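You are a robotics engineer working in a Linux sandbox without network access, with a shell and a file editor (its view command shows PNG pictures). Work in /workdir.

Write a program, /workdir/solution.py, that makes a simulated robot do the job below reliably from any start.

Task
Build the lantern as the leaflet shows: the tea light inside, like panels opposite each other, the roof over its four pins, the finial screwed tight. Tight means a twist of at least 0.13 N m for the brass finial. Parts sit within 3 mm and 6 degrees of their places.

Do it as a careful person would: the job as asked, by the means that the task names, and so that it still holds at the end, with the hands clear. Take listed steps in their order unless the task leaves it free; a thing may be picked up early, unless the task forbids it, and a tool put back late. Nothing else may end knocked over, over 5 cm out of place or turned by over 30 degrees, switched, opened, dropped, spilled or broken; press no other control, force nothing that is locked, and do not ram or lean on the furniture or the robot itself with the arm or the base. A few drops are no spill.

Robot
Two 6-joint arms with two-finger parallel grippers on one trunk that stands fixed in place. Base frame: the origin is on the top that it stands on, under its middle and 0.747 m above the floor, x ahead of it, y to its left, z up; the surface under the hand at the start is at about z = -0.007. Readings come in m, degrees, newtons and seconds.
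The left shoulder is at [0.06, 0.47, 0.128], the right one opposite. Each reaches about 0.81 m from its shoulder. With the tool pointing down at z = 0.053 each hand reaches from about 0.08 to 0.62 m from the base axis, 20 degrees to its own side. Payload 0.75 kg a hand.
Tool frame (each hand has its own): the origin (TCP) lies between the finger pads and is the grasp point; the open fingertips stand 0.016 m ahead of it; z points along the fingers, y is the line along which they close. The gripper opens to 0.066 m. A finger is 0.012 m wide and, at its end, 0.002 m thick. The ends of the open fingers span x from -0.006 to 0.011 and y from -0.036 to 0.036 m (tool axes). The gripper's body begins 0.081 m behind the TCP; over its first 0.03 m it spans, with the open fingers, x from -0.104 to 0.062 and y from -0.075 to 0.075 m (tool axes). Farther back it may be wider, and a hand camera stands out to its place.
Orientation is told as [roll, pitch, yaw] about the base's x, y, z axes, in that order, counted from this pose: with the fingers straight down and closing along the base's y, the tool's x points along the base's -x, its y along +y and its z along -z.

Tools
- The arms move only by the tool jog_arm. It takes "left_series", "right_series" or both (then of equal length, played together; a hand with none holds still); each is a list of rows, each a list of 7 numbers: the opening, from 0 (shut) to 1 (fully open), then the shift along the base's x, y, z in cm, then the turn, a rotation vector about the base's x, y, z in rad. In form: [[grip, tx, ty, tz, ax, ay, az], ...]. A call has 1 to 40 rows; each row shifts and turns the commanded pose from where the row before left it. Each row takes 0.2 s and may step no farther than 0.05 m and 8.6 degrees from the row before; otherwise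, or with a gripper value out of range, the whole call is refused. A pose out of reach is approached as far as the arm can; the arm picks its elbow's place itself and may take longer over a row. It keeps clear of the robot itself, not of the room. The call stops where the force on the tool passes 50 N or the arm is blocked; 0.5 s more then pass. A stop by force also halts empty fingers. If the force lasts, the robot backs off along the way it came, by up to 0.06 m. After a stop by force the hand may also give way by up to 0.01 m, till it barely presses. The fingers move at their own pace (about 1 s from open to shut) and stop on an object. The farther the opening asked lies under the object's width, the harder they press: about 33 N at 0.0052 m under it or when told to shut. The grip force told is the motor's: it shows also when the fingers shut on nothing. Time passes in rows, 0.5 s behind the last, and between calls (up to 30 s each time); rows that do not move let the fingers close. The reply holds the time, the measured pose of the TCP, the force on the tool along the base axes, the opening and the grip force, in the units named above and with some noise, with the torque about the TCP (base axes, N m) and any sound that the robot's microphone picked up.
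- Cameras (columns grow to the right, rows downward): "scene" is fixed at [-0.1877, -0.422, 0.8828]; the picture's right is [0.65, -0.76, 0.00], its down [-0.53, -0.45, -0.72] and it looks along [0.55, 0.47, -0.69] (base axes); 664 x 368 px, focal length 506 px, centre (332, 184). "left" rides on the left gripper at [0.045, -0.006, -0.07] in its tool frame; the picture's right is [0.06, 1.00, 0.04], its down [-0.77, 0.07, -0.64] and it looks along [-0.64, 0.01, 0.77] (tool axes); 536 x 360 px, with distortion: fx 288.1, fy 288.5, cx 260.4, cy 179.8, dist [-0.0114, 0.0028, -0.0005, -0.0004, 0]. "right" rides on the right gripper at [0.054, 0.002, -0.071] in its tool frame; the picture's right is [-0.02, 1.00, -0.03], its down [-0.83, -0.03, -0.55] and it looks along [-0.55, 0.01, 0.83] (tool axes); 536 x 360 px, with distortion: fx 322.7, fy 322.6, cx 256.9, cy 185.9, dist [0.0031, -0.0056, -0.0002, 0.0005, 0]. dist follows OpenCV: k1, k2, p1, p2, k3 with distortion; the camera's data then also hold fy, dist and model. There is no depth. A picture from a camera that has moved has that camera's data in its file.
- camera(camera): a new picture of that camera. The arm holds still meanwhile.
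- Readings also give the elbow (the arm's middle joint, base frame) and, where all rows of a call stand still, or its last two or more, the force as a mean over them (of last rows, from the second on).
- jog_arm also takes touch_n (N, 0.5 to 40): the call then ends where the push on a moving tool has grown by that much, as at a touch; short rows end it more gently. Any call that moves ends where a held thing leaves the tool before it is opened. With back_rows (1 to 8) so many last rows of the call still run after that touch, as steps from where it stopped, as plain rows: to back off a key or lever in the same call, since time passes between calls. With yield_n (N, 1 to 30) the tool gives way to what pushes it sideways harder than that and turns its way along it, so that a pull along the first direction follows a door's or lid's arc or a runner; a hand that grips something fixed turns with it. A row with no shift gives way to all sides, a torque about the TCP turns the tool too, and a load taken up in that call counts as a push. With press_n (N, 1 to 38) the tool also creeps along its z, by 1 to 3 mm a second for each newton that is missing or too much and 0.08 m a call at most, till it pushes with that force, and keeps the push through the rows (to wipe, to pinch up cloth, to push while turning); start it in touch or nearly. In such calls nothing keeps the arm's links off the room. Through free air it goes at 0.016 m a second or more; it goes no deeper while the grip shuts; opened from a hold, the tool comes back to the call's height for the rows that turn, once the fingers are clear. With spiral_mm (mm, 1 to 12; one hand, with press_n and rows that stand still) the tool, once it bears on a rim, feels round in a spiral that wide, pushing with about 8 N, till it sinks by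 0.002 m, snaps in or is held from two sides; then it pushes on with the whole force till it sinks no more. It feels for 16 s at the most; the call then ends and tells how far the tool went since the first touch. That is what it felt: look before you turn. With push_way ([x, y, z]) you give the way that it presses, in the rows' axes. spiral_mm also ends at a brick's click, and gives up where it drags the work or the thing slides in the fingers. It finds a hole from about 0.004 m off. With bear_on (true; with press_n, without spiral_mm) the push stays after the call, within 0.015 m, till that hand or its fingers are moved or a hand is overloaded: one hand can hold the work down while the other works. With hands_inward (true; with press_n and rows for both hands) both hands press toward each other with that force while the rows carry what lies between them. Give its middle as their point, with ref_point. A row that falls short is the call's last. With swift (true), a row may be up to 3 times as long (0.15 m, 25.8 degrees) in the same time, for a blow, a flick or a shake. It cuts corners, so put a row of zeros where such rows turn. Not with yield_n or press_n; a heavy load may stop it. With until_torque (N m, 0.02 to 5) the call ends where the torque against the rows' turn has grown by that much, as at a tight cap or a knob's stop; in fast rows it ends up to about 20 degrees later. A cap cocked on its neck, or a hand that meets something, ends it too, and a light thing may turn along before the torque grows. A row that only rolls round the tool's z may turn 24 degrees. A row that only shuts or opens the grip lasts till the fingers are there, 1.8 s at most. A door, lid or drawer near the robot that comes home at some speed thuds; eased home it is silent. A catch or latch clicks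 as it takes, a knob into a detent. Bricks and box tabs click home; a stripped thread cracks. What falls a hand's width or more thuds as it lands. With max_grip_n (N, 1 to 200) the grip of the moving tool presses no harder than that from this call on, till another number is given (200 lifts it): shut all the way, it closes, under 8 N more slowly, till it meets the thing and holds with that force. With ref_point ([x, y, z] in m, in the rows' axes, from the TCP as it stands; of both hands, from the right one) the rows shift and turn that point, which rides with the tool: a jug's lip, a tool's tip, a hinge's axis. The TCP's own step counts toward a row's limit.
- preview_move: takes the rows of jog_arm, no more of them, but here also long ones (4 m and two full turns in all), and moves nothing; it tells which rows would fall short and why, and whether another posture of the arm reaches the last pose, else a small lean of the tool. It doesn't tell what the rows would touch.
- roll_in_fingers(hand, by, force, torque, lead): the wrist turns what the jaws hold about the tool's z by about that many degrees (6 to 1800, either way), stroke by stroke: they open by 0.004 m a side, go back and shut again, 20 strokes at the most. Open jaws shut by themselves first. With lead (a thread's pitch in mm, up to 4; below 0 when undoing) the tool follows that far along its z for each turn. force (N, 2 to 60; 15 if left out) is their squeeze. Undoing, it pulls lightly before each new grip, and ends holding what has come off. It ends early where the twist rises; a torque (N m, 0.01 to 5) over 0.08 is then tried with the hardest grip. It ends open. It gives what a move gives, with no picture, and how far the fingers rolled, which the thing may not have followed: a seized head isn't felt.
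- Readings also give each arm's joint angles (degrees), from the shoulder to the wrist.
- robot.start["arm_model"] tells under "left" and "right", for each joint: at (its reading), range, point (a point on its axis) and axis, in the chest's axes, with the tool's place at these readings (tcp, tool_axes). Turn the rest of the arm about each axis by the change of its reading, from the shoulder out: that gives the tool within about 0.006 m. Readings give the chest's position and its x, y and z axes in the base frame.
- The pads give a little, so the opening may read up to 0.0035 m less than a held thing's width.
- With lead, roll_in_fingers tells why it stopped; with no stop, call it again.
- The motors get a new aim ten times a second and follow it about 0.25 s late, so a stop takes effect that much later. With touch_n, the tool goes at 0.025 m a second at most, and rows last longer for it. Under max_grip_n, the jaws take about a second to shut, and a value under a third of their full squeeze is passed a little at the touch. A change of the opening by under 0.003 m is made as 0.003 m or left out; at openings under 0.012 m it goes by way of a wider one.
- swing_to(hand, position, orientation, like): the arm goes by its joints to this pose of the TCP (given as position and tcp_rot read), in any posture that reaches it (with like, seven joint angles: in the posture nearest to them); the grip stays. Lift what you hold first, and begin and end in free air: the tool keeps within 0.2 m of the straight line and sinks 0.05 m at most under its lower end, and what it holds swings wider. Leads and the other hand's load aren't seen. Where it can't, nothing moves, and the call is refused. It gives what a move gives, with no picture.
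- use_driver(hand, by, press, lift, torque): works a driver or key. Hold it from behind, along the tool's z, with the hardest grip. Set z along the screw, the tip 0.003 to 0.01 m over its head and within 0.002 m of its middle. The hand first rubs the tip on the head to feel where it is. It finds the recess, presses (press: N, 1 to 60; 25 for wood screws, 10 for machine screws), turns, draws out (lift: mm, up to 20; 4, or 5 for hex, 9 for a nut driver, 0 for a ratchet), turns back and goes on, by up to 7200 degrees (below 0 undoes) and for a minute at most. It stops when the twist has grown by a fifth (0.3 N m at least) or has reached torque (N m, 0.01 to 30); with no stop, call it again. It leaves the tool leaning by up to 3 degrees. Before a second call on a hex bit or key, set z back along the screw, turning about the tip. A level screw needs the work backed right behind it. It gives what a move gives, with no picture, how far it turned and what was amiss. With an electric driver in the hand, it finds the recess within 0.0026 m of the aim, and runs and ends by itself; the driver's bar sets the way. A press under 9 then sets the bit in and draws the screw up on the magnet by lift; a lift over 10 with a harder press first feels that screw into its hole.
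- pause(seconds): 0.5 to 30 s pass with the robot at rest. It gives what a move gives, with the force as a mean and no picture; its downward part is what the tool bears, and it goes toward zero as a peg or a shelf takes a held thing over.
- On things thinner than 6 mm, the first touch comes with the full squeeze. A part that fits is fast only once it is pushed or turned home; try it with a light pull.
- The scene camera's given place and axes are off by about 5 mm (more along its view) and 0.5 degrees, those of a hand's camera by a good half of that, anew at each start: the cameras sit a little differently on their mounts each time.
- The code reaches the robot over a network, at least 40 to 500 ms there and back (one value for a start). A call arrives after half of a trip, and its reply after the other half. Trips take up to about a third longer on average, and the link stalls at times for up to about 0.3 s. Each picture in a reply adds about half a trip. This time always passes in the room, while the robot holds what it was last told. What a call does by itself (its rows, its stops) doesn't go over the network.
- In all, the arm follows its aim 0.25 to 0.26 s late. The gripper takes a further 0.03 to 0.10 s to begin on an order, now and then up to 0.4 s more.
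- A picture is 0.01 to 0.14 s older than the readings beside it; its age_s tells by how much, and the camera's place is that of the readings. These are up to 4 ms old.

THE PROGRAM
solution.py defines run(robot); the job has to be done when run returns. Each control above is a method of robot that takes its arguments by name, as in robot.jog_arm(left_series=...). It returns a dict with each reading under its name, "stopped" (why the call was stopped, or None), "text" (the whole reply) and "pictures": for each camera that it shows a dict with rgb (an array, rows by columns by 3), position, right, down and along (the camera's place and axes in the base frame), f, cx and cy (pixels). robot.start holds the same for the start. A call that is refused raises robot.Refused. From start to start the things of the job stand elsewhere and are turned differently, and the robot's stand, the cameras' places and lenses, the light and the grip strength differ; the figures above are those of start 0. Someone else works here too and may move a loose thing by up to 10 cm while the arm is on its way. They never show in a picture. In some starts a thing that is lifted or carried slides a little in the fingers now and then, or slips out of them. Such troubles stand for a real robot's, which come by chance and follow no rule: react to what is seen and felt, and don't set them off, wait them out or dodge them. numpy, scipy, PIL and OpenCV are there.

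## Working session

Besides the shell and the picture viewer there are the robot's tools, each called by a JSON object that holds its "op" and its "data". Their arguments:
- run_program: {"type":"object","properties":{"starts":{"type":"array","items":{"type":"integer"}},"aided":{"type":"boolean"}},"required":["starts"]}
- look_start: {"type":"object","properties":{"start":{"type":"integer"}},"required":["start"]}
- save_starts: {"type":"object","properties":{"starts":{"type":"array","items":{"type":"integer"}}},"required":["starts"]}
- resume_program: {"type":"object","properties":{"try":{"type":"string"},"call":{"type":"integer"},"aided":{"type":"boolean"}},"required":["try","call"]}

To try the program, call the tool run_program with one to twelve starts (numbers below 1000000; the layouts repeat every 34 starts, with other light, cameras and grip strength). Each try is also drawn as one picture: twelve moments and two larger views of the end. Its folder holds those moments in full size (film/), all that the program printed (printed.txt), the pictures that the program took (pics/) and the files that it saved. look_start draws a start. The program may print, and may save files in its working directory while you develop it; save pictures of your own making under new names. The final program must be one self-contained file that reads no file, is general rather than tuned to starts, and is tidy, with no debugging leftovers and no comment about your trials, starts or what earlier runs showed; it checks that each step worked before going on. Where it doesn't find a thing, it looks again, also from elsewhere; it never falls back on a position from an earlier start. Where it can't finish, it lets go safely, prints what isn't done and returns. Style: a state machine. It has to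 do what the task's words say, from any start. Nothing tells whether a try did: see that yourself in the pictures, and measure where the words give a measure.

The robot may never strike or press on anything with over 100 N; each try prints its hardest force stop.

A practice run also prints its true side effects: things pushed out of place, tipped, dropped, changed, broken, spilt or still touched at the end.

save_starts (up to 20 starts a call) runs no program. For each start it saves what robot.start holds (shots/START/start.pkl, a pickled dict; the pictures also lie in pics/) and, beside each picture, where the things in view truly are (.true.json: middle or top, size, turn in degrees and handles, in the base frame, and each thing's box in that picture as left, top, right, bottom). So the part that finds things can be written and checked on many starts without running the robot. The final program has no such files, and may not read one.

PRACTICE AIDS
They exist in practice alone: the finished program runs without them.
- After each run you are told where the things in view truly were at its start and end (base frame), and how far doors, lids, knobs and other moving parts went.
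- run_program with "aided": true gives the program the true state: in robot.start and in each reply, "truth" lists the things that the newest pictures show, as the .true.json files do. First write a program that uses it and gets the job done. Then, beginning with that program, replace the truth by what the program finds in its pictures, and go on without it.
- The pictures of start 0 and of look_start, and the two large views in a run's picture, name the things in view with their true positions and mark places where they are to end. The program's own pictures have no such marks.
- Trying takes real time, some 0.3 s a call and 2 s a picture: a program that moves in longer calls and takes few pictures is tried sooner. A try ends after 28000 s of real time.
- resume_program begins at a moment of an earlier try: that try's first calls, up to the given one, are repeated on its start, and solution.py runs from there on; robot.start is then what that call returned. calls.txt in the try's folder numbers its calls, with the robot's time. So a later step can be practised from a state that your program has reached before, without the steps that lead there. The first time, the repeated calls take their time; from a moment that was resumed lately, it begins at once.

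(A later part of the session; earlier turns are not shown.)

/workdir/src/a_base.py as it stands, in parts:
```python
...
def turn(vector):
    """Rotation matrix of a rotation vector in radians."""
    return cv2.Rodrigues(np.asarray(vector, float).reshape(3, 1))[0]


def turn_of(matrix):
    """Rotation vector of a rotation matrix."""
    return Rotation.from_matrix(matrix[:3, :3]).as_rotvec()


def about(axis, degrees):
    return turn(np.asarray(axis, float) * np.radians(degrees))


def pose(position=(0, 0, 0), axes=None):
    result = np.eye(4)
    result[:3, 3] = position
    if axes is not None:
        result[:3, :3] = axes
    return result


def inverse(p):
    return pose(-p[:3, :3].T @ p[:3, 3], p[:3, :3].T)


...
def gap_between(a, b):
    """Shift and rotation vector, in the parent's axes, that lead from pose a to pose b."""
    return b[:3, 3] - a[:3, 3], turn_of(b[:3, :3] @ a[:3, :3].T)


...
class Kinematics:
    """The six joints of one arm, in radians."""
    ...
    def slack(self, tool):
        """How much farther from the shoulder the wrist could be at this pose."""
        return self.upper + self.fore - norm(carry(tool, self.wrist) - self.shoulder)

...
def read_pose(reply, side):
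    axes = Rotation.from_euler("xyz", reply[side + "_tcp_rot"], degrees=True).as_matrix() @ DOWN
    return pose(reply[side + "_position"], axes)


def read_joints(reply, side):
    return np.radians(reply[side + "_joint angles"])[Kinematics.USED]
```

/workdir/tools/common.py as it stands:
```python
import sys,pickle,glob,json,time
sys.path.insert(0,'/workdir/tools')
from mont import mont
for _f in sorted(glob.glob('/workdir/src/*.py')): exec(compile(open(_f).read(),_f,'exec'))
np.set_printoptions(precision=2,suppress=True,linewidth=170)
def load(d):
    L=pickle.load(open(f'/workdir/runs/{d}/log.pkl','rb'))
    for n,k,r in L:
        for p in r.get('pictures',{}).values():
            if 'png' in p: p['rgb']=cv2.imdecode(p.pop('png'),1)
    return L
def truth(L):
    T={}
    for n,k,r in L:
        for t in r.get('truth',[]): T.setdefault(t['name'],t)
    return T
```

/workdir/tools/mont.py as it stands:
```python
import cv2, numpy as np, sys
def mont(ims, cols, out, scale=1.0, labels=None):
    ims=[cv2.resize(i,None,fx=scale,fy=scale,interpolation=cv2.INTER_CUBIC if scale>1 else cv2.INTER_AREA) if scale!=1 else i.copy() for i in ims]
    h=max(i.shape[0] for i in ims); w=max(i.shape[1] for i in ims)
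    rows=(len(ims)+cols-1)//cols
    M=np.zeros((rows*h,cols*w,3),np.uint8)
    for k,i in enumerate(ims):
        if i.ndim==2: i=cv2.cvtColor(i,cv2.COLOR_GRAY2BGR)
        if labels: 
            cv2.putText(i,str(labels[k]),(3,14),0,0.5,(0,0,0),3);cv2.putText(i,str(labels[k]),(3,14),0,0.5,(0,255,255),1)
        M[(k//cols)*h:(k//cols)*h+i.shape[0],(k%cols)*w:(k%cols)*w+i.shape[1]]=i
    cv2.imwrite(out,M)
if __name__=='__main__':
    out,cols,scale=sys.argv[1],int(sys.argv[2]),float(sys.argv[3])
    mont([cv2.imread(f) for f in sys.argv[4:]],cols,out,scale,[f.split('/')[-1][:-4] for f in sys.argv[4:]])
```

```bash
cd /workdir && cat > /tmp/f.py <<'E'
exec(open('/workdir/tools/common.py').read())
np.set_printoptions(precision=1)
for d,h in [('005_start0','left'),('005_start8','right')]:
    L=load(d)
    K=Kinematics(L[0][2],h); c=0;t0=0
    for i,(n,k,r) in enumerate(L):
        if n=='note' and k['side']==h:
            r=L[i-1][2]; q=read_joints(r,h); c+=1
            g=gap_between(k['T'],read_pose(r,h))
            if c<27 or c>64: print(np.degrees(k['q']).round(),np.degrees(q-k['q']),g[0]*1000,np.degrees(g[1]),'sl %.0f'%(K.slack(k['T'])*1000),len(L[i-1][1][h+'_series']),'dt %.1f'%(r['time']-t0),r[h+'_finger_gap'])
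            t0=r['time']
E
python3 /tmp/f.py 2>/dev/null
```

```text
[ 12. -21. 107.   0.  94.  12.] [ 0.1  0.8 -0.7 -0.   0.4  0.3] [ 2.1 -1.1 -0.3] [0.2 0.6 0.1] sl 201 5 dt 1.7 0.0659
[ 54.  -5. 109.  -2.  39.   3.] [-0.1 -0.6  0.9  0.7  0.  -0.6] [-3.2  3.8 -1.8] [ 0.1  0.5 -0.2] sl 208 13 dt 5.5 0.0659
[ 48.  32.  39.   1. 108. -54.] [-0.4  0.7 -1.2  1.   1.   0.2] [-0.3  0.1 -0.1] [-0.2  1.1  0.2] sl 18 11 dt 3.0 0.0659
[ 63.   8.  88. -18.  65.  45.] [-0.1  1.6 -0.2  0.2 -0.1 -0.6] [  1.6  -2.5 -11.9] [ 1.4  0.7 -0.4] sl 129 14 dt 3.6 0.0659
[ 36.  29.  50.  22. 100. -83.] [-0.3  1.  -1.1  1.   1.2  0.5] [ 0.2  0.3 -1.4] [0.1 1.5 0.1] sl 33 16 dt 4.0 0.0659
[ 65.  29.  41. -16. 106.  72.] [ 0.1 -0.3  0.8 -0.5 -0.6 -0.2] [ 0.9  0.6 -1.3] [ 0.3 -0.4 -0.2] sl 20 21 dt 5.0 0.0659
[53. 27. 60.  0. 88. -1.] [-0.1 -0.7  0.5  0.5 -0.4  0. ] [-1.7  0.1  3. ] [-0.7  0.1  0. ] sl 55 11 dt 3.0 0.0659
[ 70.   8.  85. -26.  73.  63.] [ 0.1  1.5  0.2 -0.4 -0.6 -0.2] [  1.8  -3.3 -12. ] [ 1.3  0.  -0.5] sl 120 9 dt 2.6 0.0659
[ 38.  14.  68.  17.  89. -63.] [-0.3  0.5 -0.6  0.9  1.1 -0.1] [-1.1  0.3  0.2] [-0.1  1.3 -0.2] sl 73 15 dt 3.8 0.0659
[ 77.  33.  41. -32. 106.  85.] [ 0.1 -0.4  1.  -0.5 -0.4 -0.6] [-0.2  1.  -0.8] [ 0.7 -0.3 -0.7] sl 20 18 dt 4.4 0.0659
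[ 39.  -6.  92.  15.  71. -35.] [-0.4  1.   0.5  0.9  0.2 -0.7] [ 0.8 -0.5 -9.9] [ 0.5  1.6 -0.2] sl 144 14 dt 3.6 0.0659
[55. 19. 75. -4. 73. 18.] [-0.3 -0.7  1.2  0.4 -0.3 -0.4] [-1.2  3.9 -0.8] [-0.   0.3 -0.1] sl 93 8 dt 2.4 0.0659
[ 42.  26.  61.  17.  87. -69.] [-0.3  0.2  0.3  0.9  0.7 -0.2] [-2.2  2.1 -2.2] [ 0.   1.4 -0.2] sl 57 12 dt 3.3 0.0659
[ 70.  28.  59. -29.  92.  88.] [-0.  -0.6  1.5 -0.5 -0.5 -0.1] [ 0.3  3.7 -2.3] [ 0.6 -0.2 -0.3] sl 52 20 dt 4.8 0.0659
[54. 30. 59. -1. 91. 56.] [ 0.2 -1.   1.9 -0.5 -1.1  0.1] [-1.7  2.8 -1.1] [ 0.1 -0.5 -0.1] sl 51 7 dt 2.2 0.0659
[ 51.  32.  34.  -0. 114. -20.] [-0.3 -0.   0.4  0.7  0.2  0.1] [-1.   0.9 -1.3] [-0.   0.8  0. ] sl 12 12 dt 3.3 0.0659
[ 45.   4.  94.  14.  58. -31.] [-0.4  1.6  0.1  1.1  0.5 -1.1] [  0.4   0.1 -12.8] [ 1.   1.7 -0.5] sl 151 6 dt 2.0 0.0659
[  55.   36.   42.   -8.  100. -101.] [-0.7  1.  -1.5  1.   1.9 -0.4] [ 1.1  3.5 -2.4] [0.7 1.7 0.4] sl 22 14 dt 3.6 0.0659
[ 54.  40.  31.  -7. 109. -99.] [-0.4  1.7 -2.7  0.6  2.4 -0.9] [ 0.3  1.8 -2.1] [ 0.8  1.4 -0.5] sl 9 3 dt 1.4 0.0659
[  58.   29.   48.  -17.   91. -124.] [-0.5  3.6 -2.6  0.4  2.6 -0.8] [  3.5  -0.3 -20.3] [2.9 2.5 0.4] sl 31 7 dt 2.2 0.0659
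[  52.   17.   74.   -5.   65. -167.] [ 0.2  2.5 -1.1 -0.5  2.1  0.3] [  0.3  -0.1 -18.2] [3.  1.8 0.4] sl 88 8 dt 2.4 0.0659
[  48.   40.   35.    5.  108. -117.] [-0.2  1.5 -2.5  0.3  2.7 -0.3] [-0.2  2.4 -1.7] [ 1.   1.3 -0.5] sl 13 11 dt 3.1 0.0659
[  53.   35.   45.   -4.   91. -156.] [-0.3  3.4 -2.3 -0.1  2.6 -0.1] [  1.9   1.5 -20.5] [3.1 2.2 0.3] sl 27 8 dt 2.4 0.0659
[ 53.   8.  82.  -0.  91. -37.] [-0.4  2.1 -1.   0.6  1.  -1. ] [ 2.8 -1.9 -9.3] [ 1.2  1.8 -0.5] sl 111 17 dt 4.2 0.0659
[ 44.   5.  93.   9.  71. -38.] [-0.6  2.  -0.8  0.7  1.4 -0.5] [  1.9   0.8 -10.1] [1.1 2.2 0. ] sl 147 4 dt 1.5 0.0659
[ 43.   5.  93.  10.  70. -41.] [-0.7  1.5 -0.4  1.   1.1 -0.9] [ 1.3  1.3 -9. ] [ 0.7  1.9 -0.2] sl 146 2 dt 1.0 0.0659
[ 43.   6.  92.  10.  71. -35.] [-0.5  1.2  0.6  1.1  0.5 -1. ] [ -1.9   1.9 -11.3] [ 0.8  2.1 -0.5] sl 144 2 dt 1.0 0.0659
[ 12. -21. 107.   0.  94.  12.] [-0.9  1.  -0.7  0.8  0.2 -1.2] [ 3.6  0.3 -0.8] [-0.7  0.7 -0.3] sl 201 12 dt 3.1 0.0659
[ 12. -21. 107.   0.  94.  12.] [-1.   1.  -0.7  0.8  0.2 -1.2] [ 3.6  0.4 -0.8] [-0.7  0.7 -0.3] sl 201 5 dt 1.6 0.0659
[ 12. -21. 107.   0.  94.  12.] [-1.   0.9 -0.7  0.7  0.2 -1. ] [ 3.5  0.8 -0.5] [-0.6  0.6 -0.1] sl 201 5 dt 2.2 0.046
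[ 12. -21. 107.   0.  94.  12.] [-1.   0.9 -0.7  0.7  0.2 -1. ] [ 3.6  1.1 -0.5] [-0.5  0.6 -0.1] sl 201 5 dt 2.2 0.026
[ 12. -21. 107.   0.  94.  12.] [-1.   0.9 -0.7  0.6  0.2 -1. ] [ 3.7  1.4 -0.5] [-0.5  0.6 -0.1] sl 201 5 dt 2.1 0.013
[ 12. -21. 107.   0.  94.  12.] [-0.9  0.9 -0.7  0.5  0.2 -1. ] [ 3.6  1.5 -0.3] [-0.4  0.6 -0.2] sl 201 5 dt 2.0 0.0061
[ 12. -21. 107.   0.  94.  12.] [-0.9  0.9 -0.7  0.6  0.3 -1. ] [ 3.4  1.2 -0.3] [-0.5  0.6 -0.2] sl 201 5 dt 2.0 0.0
[ 27. -17. 104.   0.  93.  27.] [-0.1  0.4 -1.2  0.5  0.7  0.1] [1.5 2.  4. ] [ 0.4  0.2 -0.2] sl 187 12 dt 5.2 0.0659
[ 74.  10.  79. -14.  67.  31.] [-0.2 -1.2  0.8  0.8  0.4 -0.4] [-2.5 -5.3  4.3] [0.2 0.7 0.1] sl 104 14 dt 165.1 0.0659
[ 63.  28.  49.   4.  92. -21.] [-0.5 -0.2 -0.9  1.3  1.4 -0.2] [-1.6 -2.3  5.8] [0.2 1.3 0.2] sl 32 8 dt 3.0 0.0659
[ 84.  41.  38. -35.  97.  81.] [ 0.  -2.1  3.1 -0.3 -1.4 -0.1] [-0.  -3.8  4.3] [ 0.1 -0.4  1. ] sl 17 15 dt 4.4 0.0659
[68.  8. 96. -8. 41. 14.] [-0.4  0.7  0.3  1.7  0.4 -1.7] [-1.1 -1.5 -8.9] [-1.   1.2  0.5] sl 160 11 dt 3.6 0.0659
[ 83.  24.  69. -36.  74.  74.] [ 0.  -1.4  1.2  0.  -0.5 -0.8] [-0.4 -3.5  6.1] [ 0.1 -0.2  0.9] sl 76 8 dt 2.9 0.0659
[ 58.  11.  74.  10.  76. -27.] [-0.7  0.6 -1.9  1.5  2.2 -0.3] [-0.6 -0.5  5.9] [0.1 1.6 0.2] sl 88 12 dt 3.8 0.0659
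[ 43.  15.  73.  32.  80. -71.] [-0.5  0.7 -2.2  0.9  3.2  0.8] [-1.  -2.   6.5] [-0.4  1.9  0.6] sl 85 7 dt 2.8 0.0659
[ 58.  21.  67.  12.  77. -40.] [-0.7  0.1 -1.3  1.6  2.4 -0.5] [-1.5 -3.   6.3] [-0.1  1.8  0.3] sl 71 5 dt 2.4 0.0659
[ 76.  26.  59. -17.  82.  54.] [-0.2 -1.5  1.4  0.4 -1.  -0.5] [-0.2 -3.2  4.6] [0.8 0.1 0.6] sl 52 12 dt 3.7 0.0659
[ 64.  39.  31.   1. 109. -23.] [-0.6  0.7 -2.6  1.6  2.4  0.3] [-0.3 -2.7  6. ] [ 0.2  1.5 -0.4] sl 9 12 dt 3.8 0.0659
[71. 31. 45. -5. 96. 32.] [-0.5  1.5 -0.2  0.8  0.  -0.5] [  2.7   2.4 -13.5] [-1.1  1.1  0.1] sl 26 9 dt 3.1 0.0659
[ 38.  22.  59.  37.  92. -80.] [-0.4  1.4 -3.2  0.9  3.2  1.6] [ 0.1 -1.6  6.1] [-0.6  1.8  0.5] sl 53 14 dt 4.3 0.0659
[ 50.  32.  41.  19.  97. -60.] [-0.8  2.1 -4.6  1.8  3.9  0.7] [ 0.9 -2.3  5.8] [-0.2  2.   0.3] sl 21 5 dt 2.3 0.0659
[71. 35. 40. -7. 97. 42.] [-0.  -1.1  0.7  0.3 -0.4 -0. ] [-0.7 -1.5  6.4] [ 0.8 -0.1 -0. ] sl 19 14 dt 4.2 0.0659
[70. 37. 43. -4. 95. 37.] [ 0.  -1.4  0.8  0.5 -0.2  0.1] [-3.1 -1.6  9. ] [1.  0.2 0.1] sl 22 3 dt 1.9 0.0659
[ 72.  32.  34.  -8. 105.  40.] [-0.2  2.4 -1.2  0.6  0.6 -0.4] [  1.7   5.6 -15.5] [-1.5  1.1  0.3] sl 12 6 dt 2.6 0.0659
[ 48.  41.  39.  28.  97. -82.] [-0.3  2.7 -5.7  0.9  4.3  2.1] [ 0.2 -0.1  3.8] [-1.1  1.6  0.2] sl 17 17 dt 4.9 0.0659
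[ 43.  34.  46.  37.  97. -84.] [-0.4  4.8 -5.1  1.1  3.6  2. ] [  4.8   2.9 -15.3] [-2.1  3.2  0.4] sl 28 4 dt 2.2 0.0659
[ 46.  33.  56.  36.  88. -87.] [-0.4  3.9 -3.7  0.8  3.6  1.5] [  2.8   0.3 -14.4] [-2.4  3.3  0.5] sl 46 4 dt 2.2 0.0659
[  69.   27.   59.  -11.   74. -149.] [ 0.   4.  -4.5 -0.2  4.8 -0.1] [  1.6   0.9 -15.7] [-4.1  1.4 -0.8] sl 53 16 dt 4.7 0.0659
[  70.   46.   31.  -16.   96. -114.] [  0.1   8.2 -17.1  -0.1  10.9  -2.9] [-2.7 -0.1  5. ] [-2.   1.4 -0.1] sl 9 8 dt 3.0 0.0659
[  70.   38.   35.  -17.   93. -129.] [  0.1   8.8 -13.9  -0.1   9.4  -2.2] [ -0.8   4.3 -16.4] [-4.2  1.9 -0.5] sl 13 4 dt 2.1 0.0659
[ 53.   8.  82.  -0.  91. -37.] [-0.5  2.  -1.8  1.   2.1 -0.6] [ 0.2  2.1 -4.3] [-1.2  2.3  0.3] sl 111 16 dt 4.7 0.0659
[ 61.  11.  85.   5.  70. -20.] [-0.8 -0.6 -0.9  1.4  1.7 -1.1] [ 0.1 -2.7  9.8] [0.6 1.  0.3] sl 120 5 dt 1.9 0.0659
[ 62.  11.  84.   5.  73. -20.] [-0.8 -0.7 -0.2  1.3  1.1 -0.7] [-0.4 -4.1  5.8] [ 0.4  1.2 -0.1] sl 117 2 dt 1.2 0.0659
[ 61.  11.  84.   7.  73. -22.] [-0.9  0.6 -0.9  1.5  1.4 -0.5] [ 1.6 -0.8  0.4] [-0.1  1.7 -0.3] sl 117 2 dt 1.2 0.0659
[ 27. -17. 104.   0.  93.  27.] [-0.5  0.4 -1.3  0.8  0.6 -0.6] [2.4 1.9 4.7] [0.8 0.2 0.1] sl 187 13 dt 3.5 0.0659
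[ 27. -17. 104.   0.  93.  27.] [-0.5  0.4 -1.3  0.8  0.6 -0.6] [2.5 1.8 4.7] [0.8 0.2 0.1] sl 187 5 dt 1.8 0.0659
[ 27. -17. 104.   0.  93.  27.] [-0.5  0.4 -1.3  0.8  0.7 -0.6] [2.1 1.6 4.7] [0.7 0.3 0.1] sl 187 5 dt 2.8 0.046
[ 27. -17. 104.   0.  93.  27.] [-0.5  0.4 -1.3  0.8  0.8 -0.6] [1.9 1.2 4.7] [0.7 0.4 0.1] sl 187 5 dt 2.6 0.0261
[ 27. -17. 104.   0.  93.  27.] [-0.7  0.4 -1.3  0.8  1.  -0.7] [1.6 0.5 4.8] [ 0.6  0.5 -0. ] sl 187 5 dt 2.6 0.0129
[ 27. -17. 104.   0.  93.  27.] [-0.8  0.4 -1.3  0.8  1.  -0.7] [1.5 0.3 5.1] [ 0.7  0.4 -0.1] sl 187 5 dt 2.5 0.0059
[ 27. -17. 104.   0.  93.  27.] [-0.8  0.4 -1.3  0.8  1.1 -0.7] [1.2 0.1 5.1] [ 0.6  0.5 -0.1] sl 187 5 dt 2.6 0.0
```

```bash
cd /workdir
python3 -c "
import sys; sys.path.insert(0,'tools')
from mont import *
a=cv2.imread('runs/003_start0/pics/010_left.png')[0:290,110:420];b=cv2.imread('runs/003_start0/pics/013_left.png')[0:300,150:420]
mont([a,b],2,'view/a.png',3)
"
```

```text
(no output)
```

View /workdir/view/a.png

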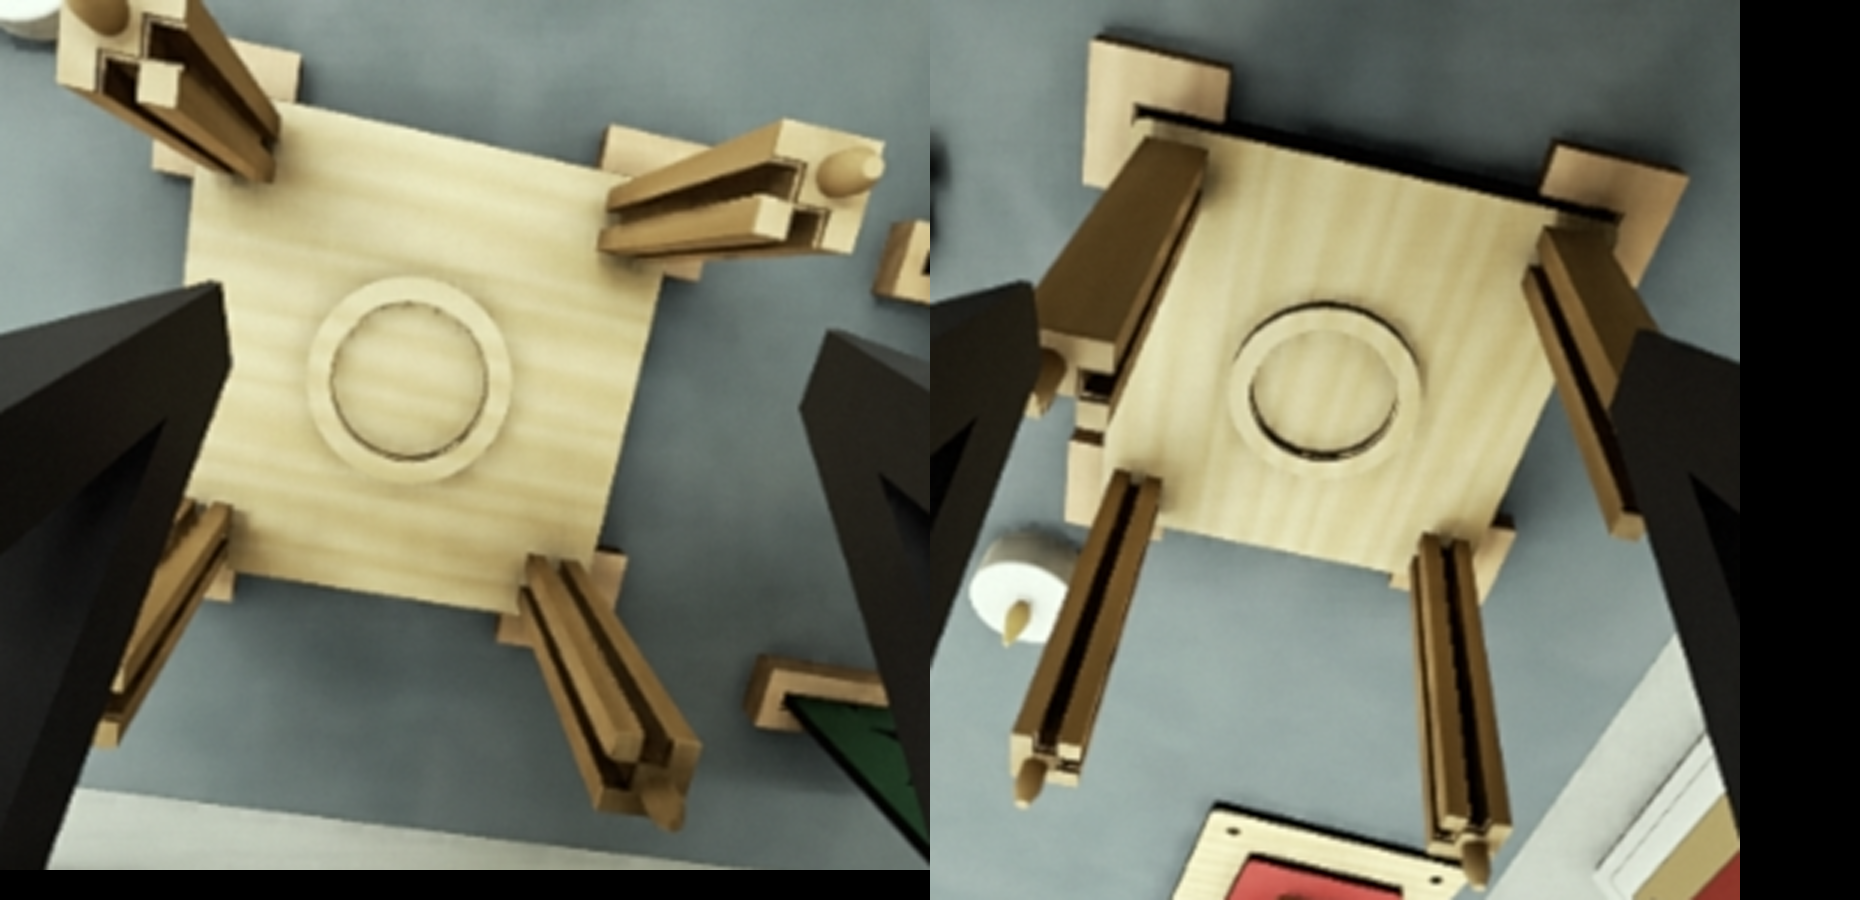

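```bash
cd /workdir && cat > /tmp/g.py <<'E'
exec(open('/workdir/tools/common.py').read())
from scipy.optimize import least_squares
A="""-a,a,zt:884,141;-a,b,zt:785,120;-b,b,zt:752,234;-b,a,zt:852,254;-b,b,zf:598,252;-a,b,zf:611,188;-p,p,124:872,166;-s0,b,zt:760,197;-s1,b,zt:773,158;-b,-b,zt:176,108;-b,-a,zt:57,82;-b,-b,zf:272,182;b,b,zf:528,553;b,a,zf:583,561;b,a,zt:701,742;a,b,zt:594,805;p,p,124:672,822;b,-b,zf:232,506;a,-b,zt:117,746;-h0,h1,zh:610,125;-h1,h0,zh:697,280;-h0,-h1,zh:300,54;-h1,-h0,zh:152,170;h1,h0,zh:626,555;h0,h1,zh:497,641;h0,-h1,zh:232,600"""
B="""-a,-a,zf:1148,138;-a,-b,zf:1207,150;-a,-b,zt:1115,343;b,-b,zf:1160,480;b,-a,zf:1117,472;b,-a,zt:1012,733;b,-b,zt:1082,743;a,-b,zt:1078,785;p,-p,124:1023,800;b,b,zf:1422,535;b,a,zf:1468,541;b,a,zt:1511,826;b,b,zt:1441,816;a,b,zt:1425,848;p,p,124:1478,884;-h0,-h0,zh:1089,40;-h0,-h1,zh:1229,69;-h1,-h0,zh:1083,182;-h0,h0,zh:1689,174;-h0,h1,zh:1555,146;-58,-58,zf:1135,119;-58,58,zf:1620,224"""
P=dict(a=55,b=40,p=50,s0=45,s1=50,zt=113,zf=10,h0=70,h1=40,zh=5)
data=[]
for S,f,x0,X0 in ((A,'010',110,0),(B,'013',150,930)):
    c=json.load(open(f'/workdir/runs/003_start0/pics/{f}_left.json'))
    pts=[s.split(':') for s in S.split(';')]
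    uv=np.array([eval(b) for a,b in pts],float); uv=(uv-[X0,0]+.5)/3-.5+[x0,0]
    data.append((c,[a for a,b in pts],uv))
x0=list(P.values())
for (c,_,_),yw in zip(data,(-4,-94)):
    C=inverse(pose(np.array(c['position'])*1000,np.array([c['right'],c['down'],c['along']]).T))@pose([375,55,2],about(Z,yw))
    x0+=[*turn_of(C),*C[:3,3]]
def res(x):
    d=dict(zip(P,x));o=[]
    for i,(c,e,uv) in enumerate(data):
        y=x[len(P)+6*i:][:6]
        pts=np.array([eval(a,d) for a in e],float)
        o.append((cv2.projectPoints(pts,y[:3],y[3:],np.array([[c['f'],0,c['cx']],[0,c['fy'],c['cy']],[0,0,1]]),np.array(c['dist'],float))[0][:,0]-uv).ravel())
    return np.concatenate(o)
r=least_squares(res,np.array(x0,float))
print(dict(zip(P,r.x.round(1).tolist())),r.fun.std(),np.abs(r.fun).max())
for i in range(2):
    a=np.array(x0[len(P)+6*i:][:6]);b=r.x[len(P)+6*i:][:6]
    g=gap_between(inverse(pose(a[3:],turn(a[:3]))),inverse(pose(b[3:],turn(b[:3]))));print(g[0],np.degrees(g[1]))
E
python3 /tmp/g.py; python3 -c "
import sys; sys.path.insert(0,'tools')
from mont import *
import glob
ims=[];l=[]
for s in (1,8,6):
  for h in ('left','right'):
    f=sorted(glob.glob(f'runs/005_start{s}/pics/*_{h}.png'))
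    for k in (1,5,-6,-4,-2,-1): ims.append(cv2.imread(f[k]));l.append(f'{s}{h}{k}')
mont(ims,6,'view/a.jpg',0.6,l)
"
```

```text
{'a': 54.9, 'b': 40.0, 'p': 49.5, 's0': 44.6, 's1': 49.8, 'zt': 114.5, 'zf': 16.7, 'h0': 70.5, 'h1': 38.5, 'zh': 7.8} 0.5229522225455319 1.8225419234815092
[ 0.64 -0.75 -3.38] [4.26 2.19 2.73]
[-5.05 -0.77  5.08] [-1.03  2.17  3.  ]
```

View /workdir/view/a.jpg

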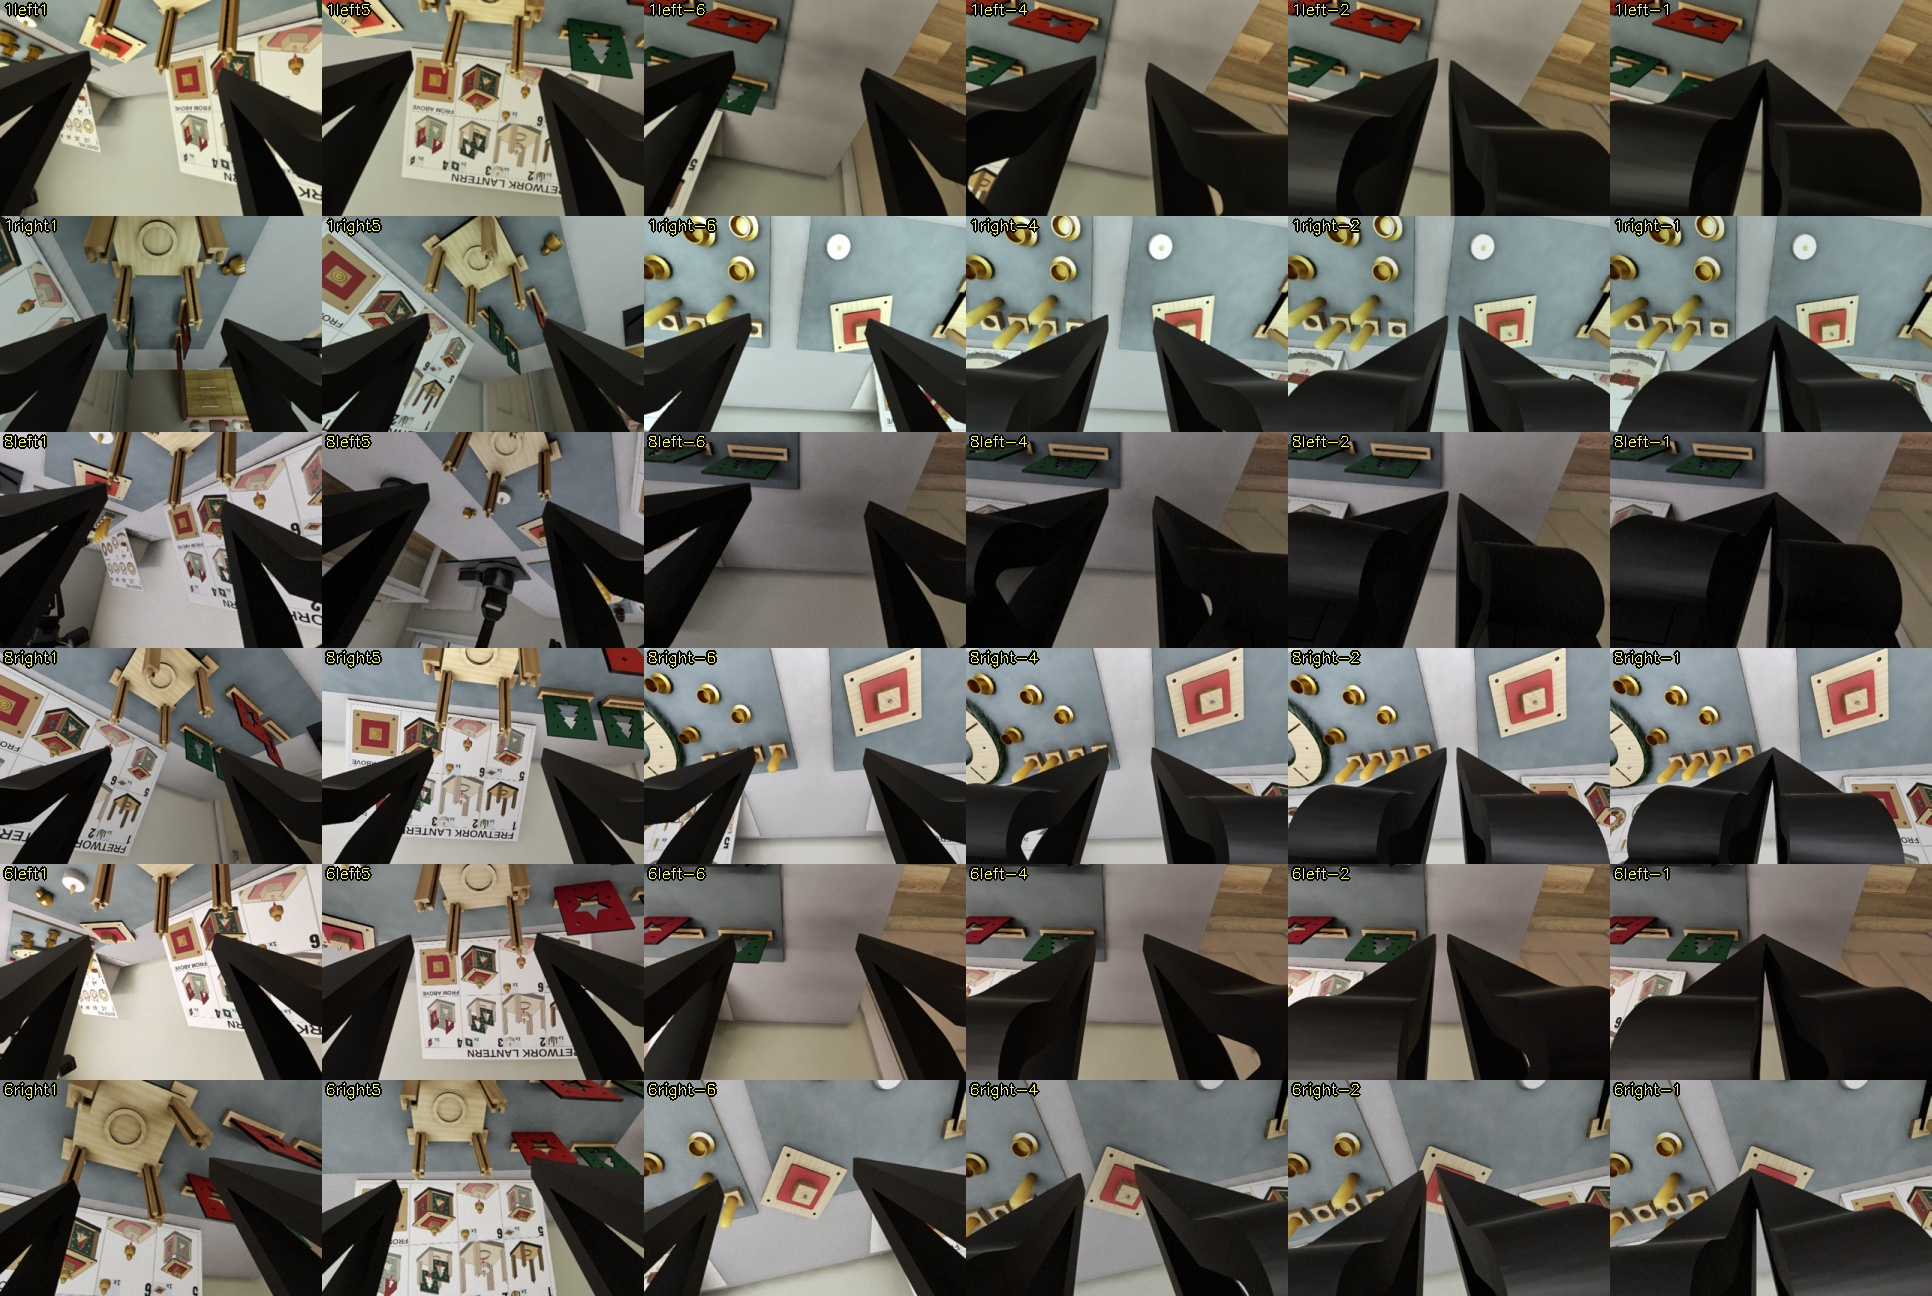

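```bash
cd /workdir
python3 -c "
import sys; sys.path.insert(0,'tools')
from mont import *
import glob
f=sorted(glob.glob(f'runs/005_start8/pics/*_right.png'))
g=lambda i:(255*(cv2.imread(i)/255.)**0.5).astype(np.uint8)[140:]
mont([g(f[-6]),g(f[-5]),g(f[-4]),g(f[-2])],2,'view/a.png',1.75)
print(f[-6:])"
```

```text
['runs/005_start8/pics/241_right.png', 'runs/005_start8/pics/243_right.png', 'runs/005_start8/pics/245_right.png', 'runs/005_start8/pics/248_right.png', 'runs/005_start8/pics/250_right.png', 'runs/005_start8/pics/252_right.png']
```

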